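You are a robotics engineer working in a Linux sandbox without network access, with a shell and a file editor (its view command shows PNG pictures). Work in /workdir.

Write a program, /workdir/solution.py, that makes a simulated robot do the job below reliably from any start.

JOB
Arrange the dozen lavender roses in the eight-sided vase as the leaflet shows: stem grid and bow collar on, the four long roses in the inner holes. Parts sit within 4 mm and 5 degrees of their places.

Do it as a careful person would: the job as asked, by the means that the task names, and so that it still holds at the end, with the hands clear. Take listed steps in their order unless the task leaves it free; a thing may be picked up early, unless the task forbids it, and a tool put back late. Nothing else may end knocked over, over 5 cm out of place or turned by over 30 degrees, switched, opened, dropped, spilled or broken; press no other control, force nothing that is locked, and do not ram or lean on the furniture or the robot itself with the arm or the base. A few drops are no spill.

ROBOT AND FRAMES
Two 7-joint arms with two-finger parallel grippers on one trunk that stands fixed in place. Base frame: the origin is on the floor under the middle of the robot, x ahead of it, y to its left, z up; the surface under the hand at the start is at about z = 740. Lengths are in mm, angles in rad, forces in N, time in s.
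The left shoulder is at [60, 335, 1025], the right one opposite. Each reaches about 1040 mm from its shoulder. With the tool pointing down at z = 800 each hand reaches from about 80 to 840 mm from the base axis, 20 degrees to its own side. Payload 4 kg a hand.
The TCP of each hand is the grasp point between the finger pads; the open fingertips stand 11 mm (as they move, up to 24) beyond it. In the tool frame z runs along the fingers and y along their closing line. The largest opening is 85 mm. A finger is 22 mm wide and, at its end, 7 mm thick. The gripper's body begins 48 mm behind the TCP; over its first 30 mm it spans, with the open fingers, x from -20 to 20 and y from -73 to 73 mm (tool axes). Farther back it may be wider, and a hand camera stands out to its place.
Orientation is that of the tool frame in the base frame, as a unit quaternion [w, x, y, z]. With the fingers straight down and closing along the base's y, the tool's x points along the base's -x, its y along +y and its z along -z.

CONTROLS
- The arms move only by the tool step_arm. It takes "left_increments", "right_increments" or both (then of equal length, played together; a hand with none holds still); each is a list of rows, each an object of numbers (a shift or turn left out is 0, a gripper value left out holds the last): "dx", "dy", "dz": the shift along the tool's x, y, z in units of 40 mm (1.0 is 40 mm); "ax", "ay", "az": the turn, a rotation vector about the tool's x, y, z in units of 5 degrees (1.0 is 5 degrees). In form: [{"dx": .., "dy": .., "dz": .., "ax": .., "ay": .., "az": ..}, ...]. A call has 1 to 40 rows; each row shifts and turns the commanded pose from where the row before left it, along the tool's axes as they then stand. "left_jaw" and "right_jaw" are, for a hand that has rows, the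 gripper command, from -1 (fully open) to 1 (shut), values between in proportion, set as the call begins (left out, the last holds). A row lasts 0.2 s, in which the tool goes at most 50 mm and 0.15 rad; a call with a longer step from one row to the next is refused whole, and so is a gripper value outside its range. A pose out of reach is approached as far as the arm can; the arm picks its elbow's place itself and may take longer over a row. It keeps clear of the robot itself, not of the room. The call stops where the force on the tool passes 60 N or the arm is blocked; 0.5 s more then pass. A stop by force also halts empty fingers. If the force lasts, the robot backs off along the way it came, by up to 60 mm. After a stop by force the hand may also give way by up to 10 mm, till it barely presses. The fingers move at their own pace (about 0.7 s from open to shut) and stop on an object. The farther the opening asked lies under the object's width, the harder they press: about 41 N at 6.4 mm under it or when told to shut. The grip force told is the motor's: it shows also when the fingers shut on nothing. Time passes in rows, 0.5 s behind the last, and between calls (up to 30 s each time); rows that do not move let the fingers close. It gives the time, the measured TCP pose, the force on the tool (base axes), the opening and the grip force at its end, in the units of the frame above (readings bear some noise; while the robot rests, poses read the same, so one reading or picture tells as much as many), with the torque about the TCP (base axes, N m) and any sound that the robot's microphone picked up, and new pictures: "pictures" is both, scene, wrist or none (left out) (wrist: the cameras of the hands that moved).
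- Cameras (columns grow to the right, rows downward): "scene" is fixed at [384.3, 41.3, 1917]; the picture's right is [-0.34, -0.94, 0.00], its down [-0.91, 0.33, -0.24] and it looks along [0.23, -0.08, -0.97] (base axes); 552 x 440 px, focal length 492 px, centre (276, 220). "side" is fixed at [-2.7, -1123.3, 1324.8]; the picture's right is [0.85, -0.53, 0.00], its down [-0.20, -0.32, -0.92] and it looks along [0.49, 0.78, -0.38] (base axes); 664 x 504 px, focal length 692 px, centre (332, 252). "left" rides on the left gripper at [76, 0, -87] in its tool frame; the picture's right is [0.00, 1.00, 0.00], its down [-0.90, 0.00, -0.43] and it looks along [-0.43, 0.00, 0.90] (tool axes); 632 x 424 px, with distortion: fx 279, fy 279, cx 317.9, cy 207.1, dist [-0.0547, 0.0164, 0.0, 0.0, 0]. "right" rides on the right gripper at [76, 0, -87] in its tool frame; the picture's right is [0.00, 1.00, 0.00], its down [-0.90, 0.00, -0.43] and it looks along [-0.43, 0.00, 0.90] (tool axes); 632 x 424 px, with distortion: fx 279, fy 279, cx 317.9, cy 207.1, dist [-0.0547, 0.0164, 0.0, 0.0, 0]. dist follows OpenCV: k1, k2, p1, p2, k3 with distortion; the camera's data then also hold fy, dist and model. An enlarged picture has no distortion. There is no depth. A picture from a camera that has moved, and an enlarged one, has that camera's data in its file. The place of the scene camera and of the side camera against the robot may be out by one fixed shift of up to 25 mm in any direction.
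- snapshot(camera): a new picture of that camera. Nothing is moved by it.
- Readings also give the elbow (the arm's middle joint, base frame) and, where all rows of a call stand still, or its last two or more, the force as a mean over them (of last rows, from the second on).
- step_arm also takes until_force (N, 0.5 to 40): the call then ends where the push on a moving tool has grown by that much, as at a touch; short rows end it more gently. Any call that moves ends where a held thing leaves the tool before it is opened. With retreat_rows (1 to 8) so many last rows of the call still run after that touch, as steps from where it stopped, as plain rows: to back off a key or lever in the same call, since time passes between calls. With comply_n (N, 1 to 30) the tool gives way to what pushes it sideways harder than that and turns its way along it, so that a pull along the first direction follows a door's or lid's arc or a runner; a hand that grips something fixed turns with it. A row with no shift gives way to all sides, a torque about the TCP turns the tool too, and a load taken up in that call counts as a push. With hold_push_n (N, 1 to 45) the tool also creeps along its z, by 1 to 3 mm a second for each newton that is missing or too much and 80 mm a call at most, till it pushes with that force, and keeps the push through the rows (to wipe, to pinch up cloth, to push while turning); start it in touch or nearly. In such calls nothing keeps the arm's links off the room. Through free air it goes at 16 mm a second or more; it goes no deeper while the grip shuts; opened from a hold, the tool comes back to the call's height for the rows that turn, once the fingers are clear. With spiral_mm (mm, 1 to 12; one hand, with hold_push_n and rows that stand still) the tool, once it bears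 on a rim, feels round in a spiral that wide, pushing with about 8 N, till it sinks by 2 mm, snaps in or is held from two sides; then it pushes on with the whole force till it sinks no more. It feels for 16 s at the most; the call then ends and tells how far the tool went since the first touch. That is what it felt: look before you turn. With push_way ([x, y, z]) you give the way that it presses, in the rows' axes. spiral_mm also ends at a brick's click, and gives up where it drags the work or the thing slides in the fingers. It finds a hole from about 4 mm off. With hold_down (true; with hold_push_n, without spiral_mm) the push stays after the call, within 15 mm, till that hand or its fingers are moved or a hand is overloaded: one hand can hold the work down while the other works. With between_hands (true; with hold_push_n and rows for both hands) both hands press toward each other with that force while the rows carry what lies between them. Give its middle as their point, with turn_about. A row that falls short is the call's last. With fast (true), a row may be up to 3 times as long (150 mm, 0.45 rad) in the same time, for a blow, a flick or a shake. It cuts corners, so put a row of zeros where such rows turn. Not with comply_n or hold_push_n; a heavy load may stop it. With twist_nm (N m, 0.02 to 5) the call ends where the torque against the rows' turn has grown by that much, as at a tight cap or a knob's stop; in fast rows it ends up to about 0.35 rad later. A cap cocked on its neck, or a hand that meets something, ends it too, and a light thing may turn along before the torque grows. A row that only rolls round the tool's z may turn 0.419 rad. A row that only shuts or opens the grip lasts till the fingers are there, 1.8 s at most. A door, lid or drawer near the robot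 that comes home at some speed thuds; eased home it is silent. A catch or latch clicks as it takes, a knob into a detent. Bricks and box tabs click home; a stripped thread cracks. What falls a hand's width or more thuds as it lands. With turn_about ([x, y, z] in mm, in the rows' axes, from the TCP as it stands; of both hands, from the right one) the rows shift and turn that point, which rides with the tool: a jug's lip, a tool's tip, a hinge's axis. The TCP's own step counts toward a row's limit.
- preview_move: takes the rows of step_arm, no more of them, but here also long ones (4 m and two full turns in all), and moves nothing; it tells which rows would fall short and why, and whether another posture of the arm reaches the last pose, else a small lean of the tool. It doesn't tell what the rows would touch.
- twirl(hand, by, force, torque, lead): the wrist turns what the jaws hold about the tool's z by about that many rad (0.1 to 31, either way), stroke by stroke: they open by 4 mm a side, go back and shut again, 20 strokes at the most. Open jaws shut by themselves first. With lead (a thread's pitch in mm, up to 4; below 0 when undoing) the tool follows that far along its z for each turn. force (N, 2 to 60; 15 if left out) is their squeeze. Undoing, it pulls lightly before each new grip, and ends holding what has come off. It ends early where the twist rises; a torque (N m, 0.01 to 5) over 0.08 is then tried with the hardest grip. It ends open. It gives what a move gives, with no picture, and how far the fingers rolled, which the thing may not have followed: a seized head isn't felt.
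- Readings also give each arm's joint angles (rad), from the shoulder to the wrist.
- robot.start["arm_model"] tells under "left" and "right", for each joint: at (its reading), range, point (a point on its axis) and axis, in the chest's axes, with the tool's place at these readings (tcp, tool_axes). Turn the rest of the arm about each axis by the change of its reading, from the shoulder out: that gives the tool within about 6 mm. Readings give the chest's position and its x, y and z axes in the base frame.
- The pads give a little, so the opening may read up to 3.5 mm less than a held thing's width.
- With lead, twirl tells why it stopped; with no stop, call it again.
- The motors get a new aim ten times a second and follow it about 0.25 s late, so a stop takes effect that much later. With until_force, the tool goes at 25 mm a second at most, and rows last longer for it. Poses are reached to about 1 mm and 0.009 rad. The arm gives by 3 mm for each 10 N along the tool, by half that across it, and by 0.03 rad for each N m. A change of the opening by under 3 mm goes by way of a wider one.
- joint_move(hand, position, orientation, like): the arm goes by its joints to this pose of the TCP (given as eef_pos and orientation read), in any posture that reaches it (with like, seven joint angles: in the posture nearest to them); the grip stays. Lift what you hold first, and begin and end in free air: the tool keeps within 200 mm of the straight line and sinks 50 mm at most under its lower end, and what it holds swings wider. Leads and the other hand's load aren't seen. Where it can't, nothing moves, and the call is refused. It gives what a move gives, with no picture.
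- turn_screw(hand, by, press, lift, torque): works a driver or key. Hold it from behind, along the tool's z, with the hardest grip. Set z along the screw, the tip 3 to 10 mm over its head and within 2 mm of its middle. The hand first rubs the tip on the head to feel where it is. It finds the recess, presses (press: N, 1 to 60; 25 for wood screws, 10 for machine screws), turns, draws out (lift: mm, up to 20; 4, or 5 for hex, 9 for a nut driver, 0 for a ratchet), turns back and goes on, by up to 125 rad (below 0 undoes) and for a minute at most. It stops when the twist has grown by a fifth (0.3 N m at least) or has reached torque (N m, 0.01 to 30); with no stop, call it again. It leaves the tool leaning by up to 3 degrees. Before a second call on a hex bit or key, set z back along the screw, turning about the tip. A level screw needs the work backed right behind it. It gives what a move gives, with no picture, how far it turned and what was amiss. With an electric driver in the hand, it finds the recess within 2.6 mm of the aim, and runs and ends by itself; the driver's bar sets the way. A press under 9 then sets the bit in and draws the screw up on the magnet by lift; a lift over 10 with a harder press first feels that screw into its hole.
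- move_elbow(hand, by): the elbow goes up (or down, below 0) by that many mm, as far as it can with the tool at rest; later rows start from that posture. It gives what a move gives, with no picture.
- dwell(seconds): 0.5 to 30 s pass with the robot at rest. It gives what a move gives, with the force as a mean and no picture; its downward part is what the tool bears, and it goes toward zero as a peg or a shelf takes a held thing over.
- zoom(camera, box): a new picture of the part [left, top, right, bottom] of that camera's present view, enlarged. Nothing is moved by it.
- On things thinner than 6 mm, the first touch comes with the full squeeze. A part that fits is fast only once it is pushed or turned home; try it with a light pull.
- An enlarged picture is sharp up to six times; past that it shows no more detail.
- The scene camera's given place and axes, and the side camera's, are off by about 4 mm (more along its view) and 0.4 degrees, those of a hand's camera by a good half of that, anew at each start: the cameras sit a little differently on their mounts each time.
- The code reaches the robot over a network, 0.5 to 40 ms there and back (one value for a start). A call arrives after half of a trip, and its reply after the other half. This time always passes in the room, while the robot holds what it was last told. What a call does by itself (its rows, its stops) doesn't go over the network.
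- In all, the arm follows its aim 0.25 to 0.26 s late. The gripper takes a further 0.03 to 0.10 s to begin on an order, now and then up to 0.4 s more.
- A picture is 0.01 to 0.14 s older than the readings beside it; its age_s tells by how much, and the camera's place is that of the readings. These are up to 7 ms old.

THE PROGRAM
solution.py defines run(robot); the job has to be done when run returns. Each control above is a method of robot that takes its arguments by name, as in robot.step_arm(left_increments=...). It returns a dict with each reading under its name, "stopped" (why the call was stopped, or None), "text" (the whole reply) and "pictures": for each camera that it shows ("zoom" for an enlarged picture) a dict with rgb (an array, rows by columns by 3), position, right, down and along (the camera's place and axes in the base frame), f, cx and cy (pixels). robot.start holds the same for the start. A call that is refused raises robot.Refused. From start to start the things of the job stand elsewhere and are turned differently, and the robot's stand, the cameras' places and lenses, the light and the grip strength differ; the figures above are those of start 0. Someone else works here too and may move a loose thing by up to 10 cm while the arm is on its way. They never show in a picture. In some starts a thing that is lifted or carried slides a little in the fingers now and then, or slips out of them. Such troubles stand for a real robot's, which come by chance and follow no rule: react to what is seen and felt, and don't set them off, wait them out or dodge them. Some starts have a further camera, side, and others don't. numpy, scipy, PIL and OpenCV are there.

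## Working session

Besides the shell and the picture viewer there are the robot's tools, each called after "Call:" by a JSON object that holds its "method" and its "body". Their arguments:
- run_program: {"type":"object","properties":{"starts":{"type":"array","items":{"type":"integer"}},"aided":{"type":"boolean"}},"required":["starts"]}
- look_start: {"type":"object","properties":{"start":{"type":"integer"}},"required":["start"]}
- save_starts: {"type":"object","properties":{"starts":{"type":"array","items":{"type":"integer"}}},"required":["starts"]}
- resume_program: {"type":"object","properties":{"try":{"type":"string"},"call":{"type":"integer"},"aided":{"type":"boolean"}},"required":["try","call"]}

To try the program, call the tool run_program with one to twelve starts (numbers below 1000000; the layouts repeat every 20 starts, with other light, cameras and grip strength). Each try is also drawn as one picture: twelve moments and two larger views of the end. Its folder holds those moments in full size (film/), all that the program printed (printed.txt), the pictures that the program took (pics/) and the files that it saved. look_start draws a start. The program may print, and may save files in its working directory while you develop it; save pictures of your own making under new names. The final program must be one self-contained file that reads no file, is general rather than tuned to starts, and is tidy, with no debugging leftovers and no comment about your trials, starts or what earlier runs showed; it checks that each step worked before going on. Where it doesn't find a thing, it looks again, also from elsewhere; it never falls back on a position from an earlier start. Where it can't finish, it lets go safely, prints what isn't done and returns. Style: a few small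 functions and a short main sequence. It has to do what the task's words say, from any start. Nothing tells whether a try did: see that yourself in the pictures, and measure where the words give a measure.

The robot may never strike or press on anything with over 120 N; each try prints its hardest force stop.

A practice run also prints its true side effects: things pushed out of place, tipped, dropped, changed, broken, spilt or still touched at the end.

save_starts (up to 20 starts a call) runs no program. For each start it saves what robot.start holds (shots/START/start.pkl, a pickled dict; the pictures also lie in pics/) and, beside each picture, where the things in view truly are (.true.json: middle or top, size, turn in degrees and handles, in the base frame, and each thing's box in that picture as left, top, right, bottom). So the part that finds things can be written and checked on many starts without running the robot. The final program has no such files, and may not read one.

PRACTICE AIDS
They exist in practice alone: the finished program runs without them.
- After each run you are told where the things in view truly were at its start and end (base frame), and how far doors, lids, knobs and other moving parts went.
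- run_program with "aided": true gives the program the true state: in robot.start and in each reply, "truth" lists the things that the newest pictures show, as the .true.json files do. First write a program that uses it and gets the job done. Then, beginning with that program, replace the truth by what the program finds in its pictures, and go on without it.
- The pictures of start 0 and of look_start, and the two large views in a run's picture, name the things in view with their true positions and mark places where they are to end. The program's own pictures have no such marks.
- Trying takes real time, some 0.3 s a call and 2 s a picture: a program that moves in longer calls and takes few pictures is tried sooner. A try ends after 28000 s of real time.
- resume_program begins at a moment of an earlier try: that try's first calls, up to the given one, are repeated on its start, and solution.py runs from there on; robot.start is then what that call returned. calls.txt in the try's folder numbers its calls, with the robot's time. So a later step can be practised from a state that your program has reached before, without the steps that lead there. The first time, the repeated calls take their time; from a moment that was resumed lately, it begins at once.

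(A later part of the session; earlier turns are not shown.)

```bash
cd /workdir && cat build.sh && wc -l src/* && cat src/a_head.py src/b_arm.py
```

```text
#!/bin/bash
cd /workdir; cat src/[a-y]_*.py > solution.py; [ "$1" = dev ] && cat src/z_dev.py >> solution.py; python3 -c "import solution"
   82 src/a_head.py
  219 src/b_arm.py
  144 src/c_vision.py
   80 src/d_roses.py
  304 src/e_job.py
   67 src/z_dev.py
  896 total
"""Arrange a dozen roses in the eight-sided vase: stem grid, bow collar, long roses, short roses.

Lengths are in mm. Angles are in degrees, joint angles and rotation vectors in rad.
A pose is a 4 x 4 matrix in the base frame.
"""
from dataclasses import dataclass
from itertools import chain, product

import cv2
import numpy as np
from scipy.optimize import least_squares
from scipy.spatial.transform import Rotation

X, Y, Z = np.eye(3)
TABLE = 740.0
FINGERTIP = 24.0                # beyond the TCP, with the jaws nearly shut
STEM_RADIUS = 3.4
LONG, SHORT = 699.0, 499.0


class Setback(Exception):
    """A step did not work out."""


# ---------------------------------------------------------------- geometry

def shift(offset):
    pose = np.eye(4)
    pose[:3, 3] = offset
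    return pose


def turn(axis, degrees=np.degrees(1)):
    pose = np.eye(4)
    pose[:3, :3] = Rotation.from_rotvec(np.multiply(axis, np.radians(degrees))).as_matrix()
    return pose


def nudge(six):
    """The pose given by a shift and a rotation vector."""
    return shift(six[:3]) @ turn(six[3:])


def frame(origin, x, z):
    """The pose at origin with this x axis, and its z axis as near to z as can be."""
    pose = shift(origin)
    y = unit(np.cross(z, x))
    pose[:3, :3] = np.c_[unit(x), y, np.cross(unit(x), y)]
    return pose


def place(pose):
    return pose[..., :3, 3]


def carry(pose, points):
    return np.asarray(points) @ pose[:3, :3].T + place(pose)


def unit(vectors):
    return vectors / np.maximum(norm(vectors)[..., None], 1e-9)


def norm(vectors):
    return np.linalg.norm(vectors, axis=-1)


def bearing(vector):
    return np.degrees(np.arctan2(vector[1], vector[0]))


def lean(pose):
    return np.degrees(np.arccos(np.clip(pose[2, 2], -1, 1)))


def wrap(angle, period=360):
    return (angle + period / 2) % period - period / 2


inverse = np.linalg.inv


# ---------------------------------------------------------------- arms

DOWN = turn(Y, 180)
CAMERA = shift([76, 0, -87]) @ turn(Y, -25.5)
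# Balls (x, y, z, radius) in the tool frame that cover wrist, cameras and gripper.
HAND = np.array([[0, 0, -250, 50], [0, 0, -195, 48], [0, 0, -145, 48], [55, 25, -160, 30],
                 [55, -25, -160, 30], [0, 0, -100, 44], [80, 0, -95, 32], [0, 40, -60, 30],
                 [0, -40, -60, 30], [0, 18, -22, 20], [0, -18, -22, 20], [0, 0, 5, 15]], float)
NO_LOAD = np.zeros((0, 4))
LINKS = 12                      # so many balls cover upper arm and forearm
EASY = np.array([-0.6, 0.8, -1.0, 1.5, 0, 1.2, 1.4])     # elbow up and out, wrist mid-range


def gaps_to_posts(balls, posts):
    """The least distance from balls (..., n, 4) to each upright cylinder (x, y, radius, bottom, top)."""
    x, y, z, radius = np.moveaxis(balls.astype(np.float32), -1, 0)[..., None]
    px, py, girth, bottom, top = posts.astype(np.float32).T
    out, over = np.hypot(x - px, y - py) - girth, np.maximum(bottom - z, z - top)
    gap = np.hypot(np.maximum(out, 0), np.maximum(over, 0)) + np.minimum(np.maximum(out, over), 0)
    return (gap - radius).min(-2)


def posts_around(balls):
    x, y, z, radius = balls.T
    return np.c_[x, y, radius, z - radius, z + radius]


def carry_balls(pose, balls):
    return np.c_[carry(pose, balls[:, :3]), balls[:, 3]]


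class Arm:
    """One arm: its readings, its kinematics and moves that keep clear of the room."""

    def __init__(self, cell, name):
        self.cell, self.name, self.side = cell, name, 1 if name == "left" else -1
        model, axes = cell.state["arm_model"][name], np.array(cell.state["chest axes"])
        chest = np.array(cell.state["chest position"])
        self.zero = np.array(model["at"])
        self.low, self.high = np.array(model["range"]).T + [[0.1], [-0.1]]
        self.points, self.axes = model["point"] @ axes + chest, unit(model["axis"] @ axes)
        tool = model["tool_axes"] @ axes
        self.tool = frame(model["tcp"] @ axes + chest, tool[0], tool[2])
        self.aim, self.load = self.pose, NO_LOAD
        self.random = np.random.default_rng(0)

    def reading(self, what):
        return np.array(self.cell.state[f"{self.name}_{what}"], float)

    @property
    def pose(self):
        spin = Rotation.from_quat(np.roll(self.reading("orientation"), -1))
        return shift(self.reading("eef_pos")) @ turn(spin.as_rotvec())

    @property
    def other(self):
        return self.cell.arms[-self.side]

    def chain(self, postures):
        """Tool poses, joint places and joint axes for rows of joint angles."""
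        moved = np.tile(np.eye(4), (len(postures), 1, 1))
        points, axes = [], []
        for point, axis, angle in zip(self.points, self.axes, (postures - self.zero).T):
            points.append(moved[:, :3, :3] @ point + place(moved))
            axes.append(moved[:, :3, :3] @ axis)
            moved[:, :3, :3] = moved[:, :3, :3] @ Rotation.from_rotvec(np.outer(angle, axis)).as_matrix()
            moved[:, :3, 3] = points[-1] - moved[:, :3, :3] @ point
        return moved @ self.tool, np.stack(points, 1), np.stack(axes, 1)

    def solve(self, pose, postures):
        """Draw each posture to the pose; also tell which ones got there."""
        for _ in range(25):
            tool, points, axes = self.chain(postures)
            twist = Rotation.from_matrix(pose[..., :3, :3] @ tool[:, :3, :3].transpose(0, 2, 1))
            miss = np.c_[(place(pose) - place(tool)) / 300, twist.as_rotvec()]
            slope = np.concatenate([np.cross(axes, place(tool)[:, None] - points) / 300, axes], 2)
            damped = slope.transpose(0, 2, 1) @ slope + 0.003 * np.eye(6)
            step = (slope @ np.linalg.solve(damped, miss[..., None]))[..., 0]
            step /= np.maximum(1, 2 * np.abs(step).max(1))[:, None]
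            postures = np.clip(postures + step, self.low, self.high)
        return postures, np.abs(miss).max(1) < 0.005

    def balls(self, postures):
        """Balls that cover upper arm, forearm, hand and load."""
        tool, points, _ = self.chain(postures)
        upper = np.linspace(points[:, 1], points[:, 3], 7, axis=1)
        fore = np.linspace(points[:, 3], points[:, 5], 6, axis=1)[:, 1:]
        held = np.r_[HAND, self.load]
        hand = held[:, :3] @ tool[:, :3, :3].transpose(0, 2, 1) + place(tool)[:, None]
        radii = np.tile(np.r_[[58] * 7, [52] * 5, held[:, 3]], (len(postures), 1))
        return np.dstack([np.concatenate([upper, fore, hand], 1), radii])

    def posts(self):
        return posts_around(self.balls(self.reading("joint angles")[None])[0])

    def gaps(self, postures, posts):
        """How far each posture keeps from each post and, lastly, the load from the arm's own links."""
        balls = self.balls(postures)
        links, load = balls[:, :LINKS, None], balls[:, None, LINKS + len(HAND):]
        own = norm(links[..., :3] - load[..., :3]) - links[..., 3] - load[..., 3]
        return np.c_[gaps_to_posts(balls[:, 2:], posts), own.min((1, 2), initial=999)]

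    def postures_for(self, poses, posts):
        """Postures at the first pose that lead on through the others, with their costs."""
        now = self.reading("joint angles")
        seeds = np.r_[[now], np.clip(self.random.normal(EASY, 1, (100, 7)), self.low, self.high)]
        first, good = self.solve(poses[0], seeds)
        first = last = first[good & (first[:, 1] > 0) & (first[:, 5] > 0)]
        if not len(first):
            return []
        cost = 0.3 * norm(first - now) + 0.4 * norm(first - EASY)
        for pose in poses:
            postures, good = self.solve(pose, last)
            if pose is poses[0]:
                room = self.gaps(postures, posts).min(1)
            else:       # from here on, fingers and load are meant to meet the work
                room = gaps_to_posts(self.balls(postures)[:, 2:LINKS + len(HAND) - 3], posts).min(1)
            slack = np.minimum(postures - self.low, self.high - postures).min(1)
            slack = np.minimum(slack, postures[:, 5])
            cost += np.maximum(0, 50 - room) / 25 + 6 * np.maximum(0, 0.25 - slack)
            cost[~good | (room < 8) | (np.abs(postures - last).max(1) > 1.0)] = np.inf
            last = postures
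        return [(cost[i], first[i]) for i in np.argsort(cost)[:3] if np.isfinite(cost[i])]

    def detours(self, ends, stops):
        """Ways between two postures over some stops near the straight line of the tool, shortest first."""
        start, goal = self.chain(ends)[0]
        twist = Rotation.from_matrix((inverse(start) @ goal)[:3, :3]).as_rotvec()
        ways = np.tile(np.linspace(*ends, stops + 2), (300, 1, 1))
        spread = self.random.uniform(0.1, 1, (len(ways), 1))
        for stop in range(1, stops + 1):
            share = stop / (stops + 1)
            midway = shift(share * (place(goal) - place(start))) @ start @ turn(share * twist)
            offsets = spread * self.random.normal([0, 0, 120, 0, 0, 0], [130] * 3 + [0.5] * 3, (len(ways), 6))
            ways[:, stop] += spread * self.random.normal(0, 0.5, (len(ways), 7))
            poses = np.array([shift(offset[:3]) @ midway @ turn(offset[3:]) for offset in offsets[:200]])
            ways[:200, stop] = self.solve(poses, ways[:200, stop])[0]
        ways = np.clip(ways, self.low, self.high)
        fine = np.concatenate([np.linspace(ways[:, i], ways[:, i + 1], 5) for i in range(stops + 1)])
        balls = self.balls(fine.reshape(-1, 7)).reshape(*fine.shape[:2], -1, 4)
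        return ways[np.argsort(norm(np.diff(balls, axis=0)).max(2).sum(0))]

    def route(self, goal, posts):
        """A short clear way through joint space to the goal, or None."""
        ends = np.array([self.reading("joint angles"), goal])
        gaps_at_ends = self.gaps(ends, posts)

        def clear(a, b, step):
            postures = np.linspace(a, b, 2 + int(np.abs(a - b).max() / step))
            allowed = gaps_at_ends - 4 + 60 * np.abs(postures[:, None] - ends).max(2)[..., None]
            return (self.gaps(postures, posts) > np.minimum(allowed.min(1), 35)).all()

        for stops in (0, 1, 2):
            for way in self.detours(ends, stops) if stops else [ends]:
                if all(clear(a, b, step) for step in (0.3, 0.03) for a, b in zip(way, way[1:])):
                    return way
        return None

    def follow(self, way, pose):
        """Go along a way through joint space and end exactly at the pose."""
        stops = np.concatenate([np.linspace(a, b, 2 + int(np.abs(a - b).max() / 1.1))[1:]
                                for a, b in zip(way, way[1:])])
        for posture, aim in zip(stops, [*self.chain(stops)[0][:-1], pose]):
            orientation = np.roll(Rotation.from_matrix(aim[:3, :3]).as_quat(), 1)
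            self.cell.state = self.cell.robot.joint_move(
                hand=self.name, position=place(aim).tolist(), orientation=orientation.tolist(), like=posture.tolist())
            self.aim = aim
            if self.cell.state["stopped"]:
                self.aim = self.pose
                raise Setback(self.cell.state["stopped"])

    def travel(self, choices):
        """Go to the best of the choices, each (cost, poses to pass in turn). Gives the poses chosen."""
        posts = np.r_[self.cell.posts(), self.other.posts()]
        ranked = []
        for price, poses in sorted(choices, key=lambda choice: choice[0]):
            if len(ranked) > 5 and price > ranked[0][0]:
                break
            ranked += [(price + cost, posture, poses) for cost, posture in self.postures_for(poses, posts)]
            ranked.sort(key=lambda entry: entry[0])
        for _, posture, poses in ranked[:8]:
            way = self.route(posture, np.r_[posts, [[0, 0, 3000, 0, TABLE + 60]]])
            if way is not None:
                try:
                    self.follow(way, poses[0])
                    return poses
                except self.cell.robot.Refused:
                    continue
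        raise Setback(f"the {self.name} arm finds no clear way")

    def step(self, rows, **options):
        self.cell.state = self.cell.robot.step_arm(**{f"{self.name}_increments": rows}, **options)

    def glide(self, pose, speed=100, touch=None):
        """Go straight to the pose. With touch (N), stop at that push and tell whether it came."""
        offset = place(pose) - place(self.aim)
        twist = Rotation.from_matrix((inverse(self.aim) @ pose)[:3, :3]).as_rotvec()
        count = int(np.clip(np.ceil(max(5 * norm(offset) / speed, norm(twist) / 0.08)), 1, 40))
        rows = []
        for i in range(count):
            axes = (self.aim @ turn(twist * i / count))[:3, :3]
            row = np.r_[offset @ axes / 40, np.degrees(twist) / 5] / count
            rows.append(dict(zip(("dx", "dy", "dz", "ax", "ay", "az"), row.tolist())))
        self.step(rows, **({"until_force": touch} if touch else {}))
        stopped = self.cell.state["stopped"]
        short = norm(place(self.pose) - place(pose)) > 8
        self.aim = self.pose if stopped or short else pose
        if stopped and "as was asked" in stopped:
            return True
        if stopped or short:
            raise Setback(stopped or f"the {self.name} arm falls short")
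        return False

    def jaws(self, width):
        """Set the opening; gives the opening reached."""
        self.step([{}], **{f"{self.name}_jaw": 1 - 2 * width / 85})
        return self.reading("gripper_width")
```

```bash
cd /workdir && cat src/c_vision.py src/d_roses.py
```

```text
# ---------------------------------------------------------------- pictures

def greenness(logs):
    """Above 0 for stems and leaves, below 0 for lavender things; blind to shade."""
    return logs @ np.float32([-0.6, 1, -0.4])


class View:
    """A picture with its camera. mount corrects the camera's given pose."""

    def __init__(self, picture, mount=np.eye(4)):
        self.logs = np.log(cv2.GaussianBlur(np.float32(picture["rgb"]), (0, 0), 0.8) + 12)
        self.logs -= np.median(self.logs, axis=(0, 1))
        self.given = frame(picture["position"], np.array(picture["right"]), picture["along"])
        self.pose = self.given @ mount
        self.focal = np.array([picture["f"], picture.get("fy", picture["f"])])
        self.centre = np.array([picture["cx"], picture["cy"]]) - 0.5
        self.bend = picture.get("dist", (0, 0))

    def pixels(self, points):
        seen = carry(inverse(self.pose), points)
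        flat = seen[..., :2] / np.maximum(seen[..., 2:], 1)
        spread = np.minimum((flat ** 2).sum(-1, keepdims=True), 4)
        return flat * (1 + self.bend[0] * spread + self.bend[1] * spread ** 2) * self.focal + self.centre

    def sample(self, pixels):
        """Log colours at rows of pixels; nan outside the picture."""
        return cv2.remap(self.logs, np.float32(np.clip(pixels, -9, 9999)), None, cv2.INTER_LINEAR,
                         borderValue=(np.nan,) * 3)

    def flatten(self, plane, xs, ys):
        """The picture laid onto the xy plane of a pose, indexed by x and y."""
        mesh = np.dstack(np.meshgrid(xs, ys, [0], indexing="ij"))
        return self.sample(self.pixels(carry(plane, mesh)))

    def at_height(self, point, height):
        """Where the line of sight through the point has that height."""
        sight = point - place(self.pose)
        return point + sight * (height - point[2]) / sight[2]

    def edges(self, outline, reach):
        """For each (point, point next along) the nearest strong edge, its normal, and whether there is one."""
        pixels, ahead = np.moveaxis(self.pixels(outline), 1, 0)
        normals = unit((ahead - pixels)[:, ::-1] * [1, -1])[:, None]
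        offsets = np.linspace(-reach, reach, 81)
        probes = pixels[:, None] + offsets[:, None] * normals
        contrast = np.nan_to_num(norm(self.sample(probes + normals) - self.sample(probes - normals)))
        best = (contrast * (1 - 0.5 * (offsets / reach) ** 2)).argmax(1)
        each = np.arange(len(best))
        return probes[each, best], normals[:, 0], (contrast[each, best] > 0.08) & (np.abs(offsets[best]) < reach)


# ---------------------------------------------------------------- vase, grid and collar

def circle(radius, count, middle=(0, 0, 0)):
    angles = np.linspace(0, 2 * np.pi, count, endpoint=False)[:, None] + [0, 0.01]
    return radius * np.dstack([np.cos(angles), np.sin(angles), 0 * angles]) + middle


def octagon(radius):
    corners = circle(radius, 8)[:, 0]
    shares = np.linspace(0.06, 0.94, 14)[:, None, None] + [[0], [0.01]]
    return np.concatenate([a + shares * (b - a) for a, b in zip(corners, np.roll(corners, -1, 0))])


@dataclass
class Part:
    """A part's frame lies in the middle of its top face, with x toward a corner; the bow is at -y."""
    name: str
    outline: np.ndarray
    height: float
    period: int                 # the outline repeats after this turn


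# Each hole: the length of its rose, and its mouth in the grid's frame with z along the bore.
HOLES = ([(LONG, turn(Z, 45 + 90 * k) @ shift(24.2 * X) @ turn(Y, 3.5)) for k in range(4)]
         + [(SHORT, turn(Z, 22.5 + 45 * k) @ shift(49.5 * X) @ turn(Y, 8)) for k in range(8)])
VASE = Part("vase", np.r_[octagon(73.7), octagon(68.7)], 200, 45)
GRID = Part("stem grid", np.concatenate([octagon(75)] + [circle(6.5, 14, place(h)) for _, h in HOLES]), 42, 90)
COLLAR = Part("bow collar", np.r_[circle(67, 90), circle(81, 90, (0, 0, -2))], 31, 1)


def edge_field(along_x, along_y):
    """Edge directions as doubled angles, so that light-to-dark equals dark-to-light."""
    return np.stack([along_x ** 2 - along_y ** 2, 2 * along_x * along_y], -1)


def match_part(view, part, near, span):
    """The best match of the part lying level within span of a point, at that point's height: (score, pose)."""
    cell, half = 2.0, 43
    steps = np.arange(-span // cell - half, span // cell + half + 1) * cell
    flat = view.flatten(shift(near), steps, steps)
    field = np.nan_to_num(edge_field(*np.gradient(flat, axis=(0, 1))).sum(2))
    field = cv2.GaussianBlur(field / (norm(field)[..., None] + 0.01), (0, 0), 0.8)
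    found = []
    for yaw in range(0, part.period, 3):
        points, ahead = np.moveaxis(carry(turn(Z, yaw), part.outline)[..., :2], 1, 0)
        template = np.zeros((2 * half + 1, 2 * half + 1, 2), np.float32)
        np.add.at(template, tuple(np.rint(points / cell + half).astype(int).T), -edge_field(*unit(ahead - points).T))
        _, score, _, (j, i) = cv2.minMaxLoc(cv2.matchTemplate(field, template, cv2.TM_CCORR))
        found.append((score / len(points), shift(near + [steps[i + half], steps[j + half], 0]) @ turn(Z, yaw)))
    return max(found, key=lambda entry: entry[0])


def fit_part(views, part, pose, free=(0, 1, 2, 3, 4, 5), reaches=(10, 7, 5, 4, 4), calibrate=False):
    """Draw the part's outline onto the edges seen. Gives its pose and the share that fits in the worst view.

    With calibrate, the mount that the views have in common is fitted along.
    """
    def posed(values):
        six = np.zeros(6)
        six[list(free)] = values[:len(free)]
        if calibrate:
            for view in views:
                view.pose = view.given @ nudge(values[len(free):] * np.repeat([2, 0.004], 3))
        return pose @ nudge(six * np.repeat([1, 0.01], 3))

    def misses(values):
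        points = carry(posed(values), part.outline[:, 0])
        return [np.where(seen, ((view.pixels(points) - found) * normals).sum(1), 9)
                for view, (found, normals, seen) in zip(views, edges)]

    values = np.zeros(len(free) + 6 * calibrate)
    for reach in reaches:
        outline = carry(posed(values), part.outline)
        edges = [view.edges(outline, reach) for view in views]
        values = least_squares(lambda v: np.concatenate(misses(v) + [v[len(free):]]), values,
                               loss="cauchy", f_scale=reach / 6).x
    return posed(values), min(np.mean(np.abs(miss) < 1) for miss in misses(values))


def turn_to_bow(view, ring):
    """The collar's pose: the ring's, turned so that the bow is at -y. None if no bow shows."""
    band = np.stack([circle(radius, 720, (0, 0, -8))[:, 0] for radius in range(86, 100)], 1)
    lavender = (greenness(view.sample(view.pixels(carry(ring, band)))) < -0.15).sum(1)
    offsets = wrap(np.arange(720)[:, None] / 2 - np.arange(720) / 2)
    weight = (np.abs(offsets) < 27) @ lavender
    about = weight.argmax()
    ends = offsets[:, about][(np.abs(offsets[:, about]) < 32) & (lavender > 1)]
    if len(ends) < 20:
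        return None
    return ring @ turn(Z, about / 2 + (ends.min() + ends.max()) / 2 + 90)


# ---------------------------------------------------------------- roses

BLOOM_RADIUS = 25.0


@dataclass
class Rose:
    """A rose's frame lies at its cut end, with x toward the bloom."""
    length: float
    pose: np.ndarray

    def balls(self, start=0):
        stem = [[x, 0, 0, 8] for x in np.arange(start, self.length - 150, 30)]
        leaves_and_bloom = [[self.length - BLOOM_RADIUS - 38 * i, 0, 0, 26] for i in range(4)]
        return carry_balls(self.pose, np.array(stem + leaves_and_bloom))


def find_roses(view, middle):
    """The roses that lie on the table: each is a bloom with leaves and a thin green line leading away."""
    cell, steps = 2.0, np.arange(-800, 800, 2.0)
    level = np.array([middle[0], middle[1], TABLE + 13])
    flat = view.flatten(shift(level), steps, steps)
    flat -= np.nanmedian(flat[250:550, 200:600], axis=(0, 1))
    green = np.nan_to_num(greenness(flat))
    ridge = cv2.morphologyEx(green, cv2.MORPH_TOPHAT, cv2.getStructuringElement(cv2.MORPH_ELLIPSE, (9, 9)))
    bare = (np.ptp(flat, axis=2) < 0.2) & (np.abs(green) < 0.06) & (flat.mean(2) > -0.7)
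    evidence = np.float32(np.clip(np.minimum(ridge, green) / 0.15, 0, 1.3) - bare)
    inside = cv2.distanceTransform(np.uint8(green < -0.12), cv2.DIST_L2, 5) * cell
    inside = cv2.GaussianBlur(inside, (0, 0), 2)
    blooms = np.argwhere((inside > 12) & (inside == cv2.dilate(inside, np.ones((21, 21)))))

    headings = np.repeat(circle(1, 900)[:, 0, :2], 7, 0)
    asides = headings[:, ::-1] * [1, -1] * np.tile(np.arange(-9, 10, 3), 900)[:, None]
    along = np.arange(40, LONG - 30, 5)
    leafy, stem, further = along < 150, (along > 170) & (along < SHORT - 35), along > SHORT - 10
    roses = []
    for bloom in blooms:
        lines = np.float32(bloom + (asides[:, None] + along[:, None] * headings[:, None]) / cell)[..., ::-1]
        votes, greens = (cv2.remap(layer, lines, None, cv2.INTER_LINEAR) for layer in (evidence, green))
        scores = votes[:, stem].mean(1) * ((greens[:, leafy] > 0.1).mean(1) > 0.7)
        best = (scores + 0.3 * (scores > 0.3) * np.maximum(votes[:, further].mean(1), 0)).argmax()
        goes_on = votes[best, further].mean()
        if scores[best] > 0.45 and abs(goes_on) > 0.2:
            length = LONG if goes_on > 0 else SHORT
            top = level + np.r_[steps[bloom] + asides[best], 0]
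            end = view.at_height(top + (length - BLOOM_RADIUS) * np.r_[headings[best], 0], TABLE + STEM_RADIUS)
            top = view.at_height(top, TABLE + BLOOM_RADIUS)
            roses.append(Rose(length, frame(top, top - end, Z) @ shift((BLOOM_RADIUS - length) * X)))
    return roses


def trace_stem(view, plane, grip, swing):
    """Find a stem that lies about the x axis of a plane, with its cut end near the origin.

    It passes within 15 mm of the axis at x = grip and may be turned by swing degrees.
    Gives the plane moved onto the stem, or None.
    """
    xs, ys = np.arange(-120.0, grip, 2), np.arange(-240, 240.1, 0.5)
    strip = cv2.blur(view.flatten(plane, xs, ys), (1, 3))
    facing = abs(unit(carry(inverse(plane), place(view.pose))[1:])[1])
    beside = int(round((STEM_RADIUS + 2) / facing / 0.5))
    flanks = [np.roll(strip, way * beside, 1) for way in (1, -1)]
    contrast = np.minimum(*[norm(strip - flank) for flank in flanks])
    evidence = np.float32(np.tanh(contrast / 0.5) * np.clip(greenness(strip) / 0.15, 0, 1))

    offsets, slopes = np.array(list(product(np.arange(-15, 15.1), np.tan(np.radians(np.arange(-swing, swing, 0.2)))))).T
    lines = offsets[:, None] + slopes[:, None] * (xs - grip)
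    votes = evidence[np.arange(len(xs)), np.clip(np.rint((lines - ys[0]) / 0.5).astype(int), 0, len(ys) - 1)]
    best = np.nansum(votes[:, xs > 0], 1).argmax()
    typical = np.nanmedian(np.r_[votes[best, xs > 60], 0])
    if typical < 0.3:
        return None
    end = xs[np.nancumsum(votes[best] - 0.4 * typical).argmin()]
    rough = plane @ shift([end, offsets[best] + slopes[best] * (end - grip), 0]) @ turn(np.arctan(slopes[best]) * Z)
    sides = [[[x, y, 0], [x + 1, y, 0]] for x in np.arange(5, grip - end - 40, 3)
             for y in (STEM_RADIUS / facing, -STEM_RADIUS / facing)]
    pose, share = fit_part([view], Part("stem", np.array(sides), 0, 0), rough, free=(1, 5), reaches=(3, 2, 2))
    return pose if share > 0.3 else None
```

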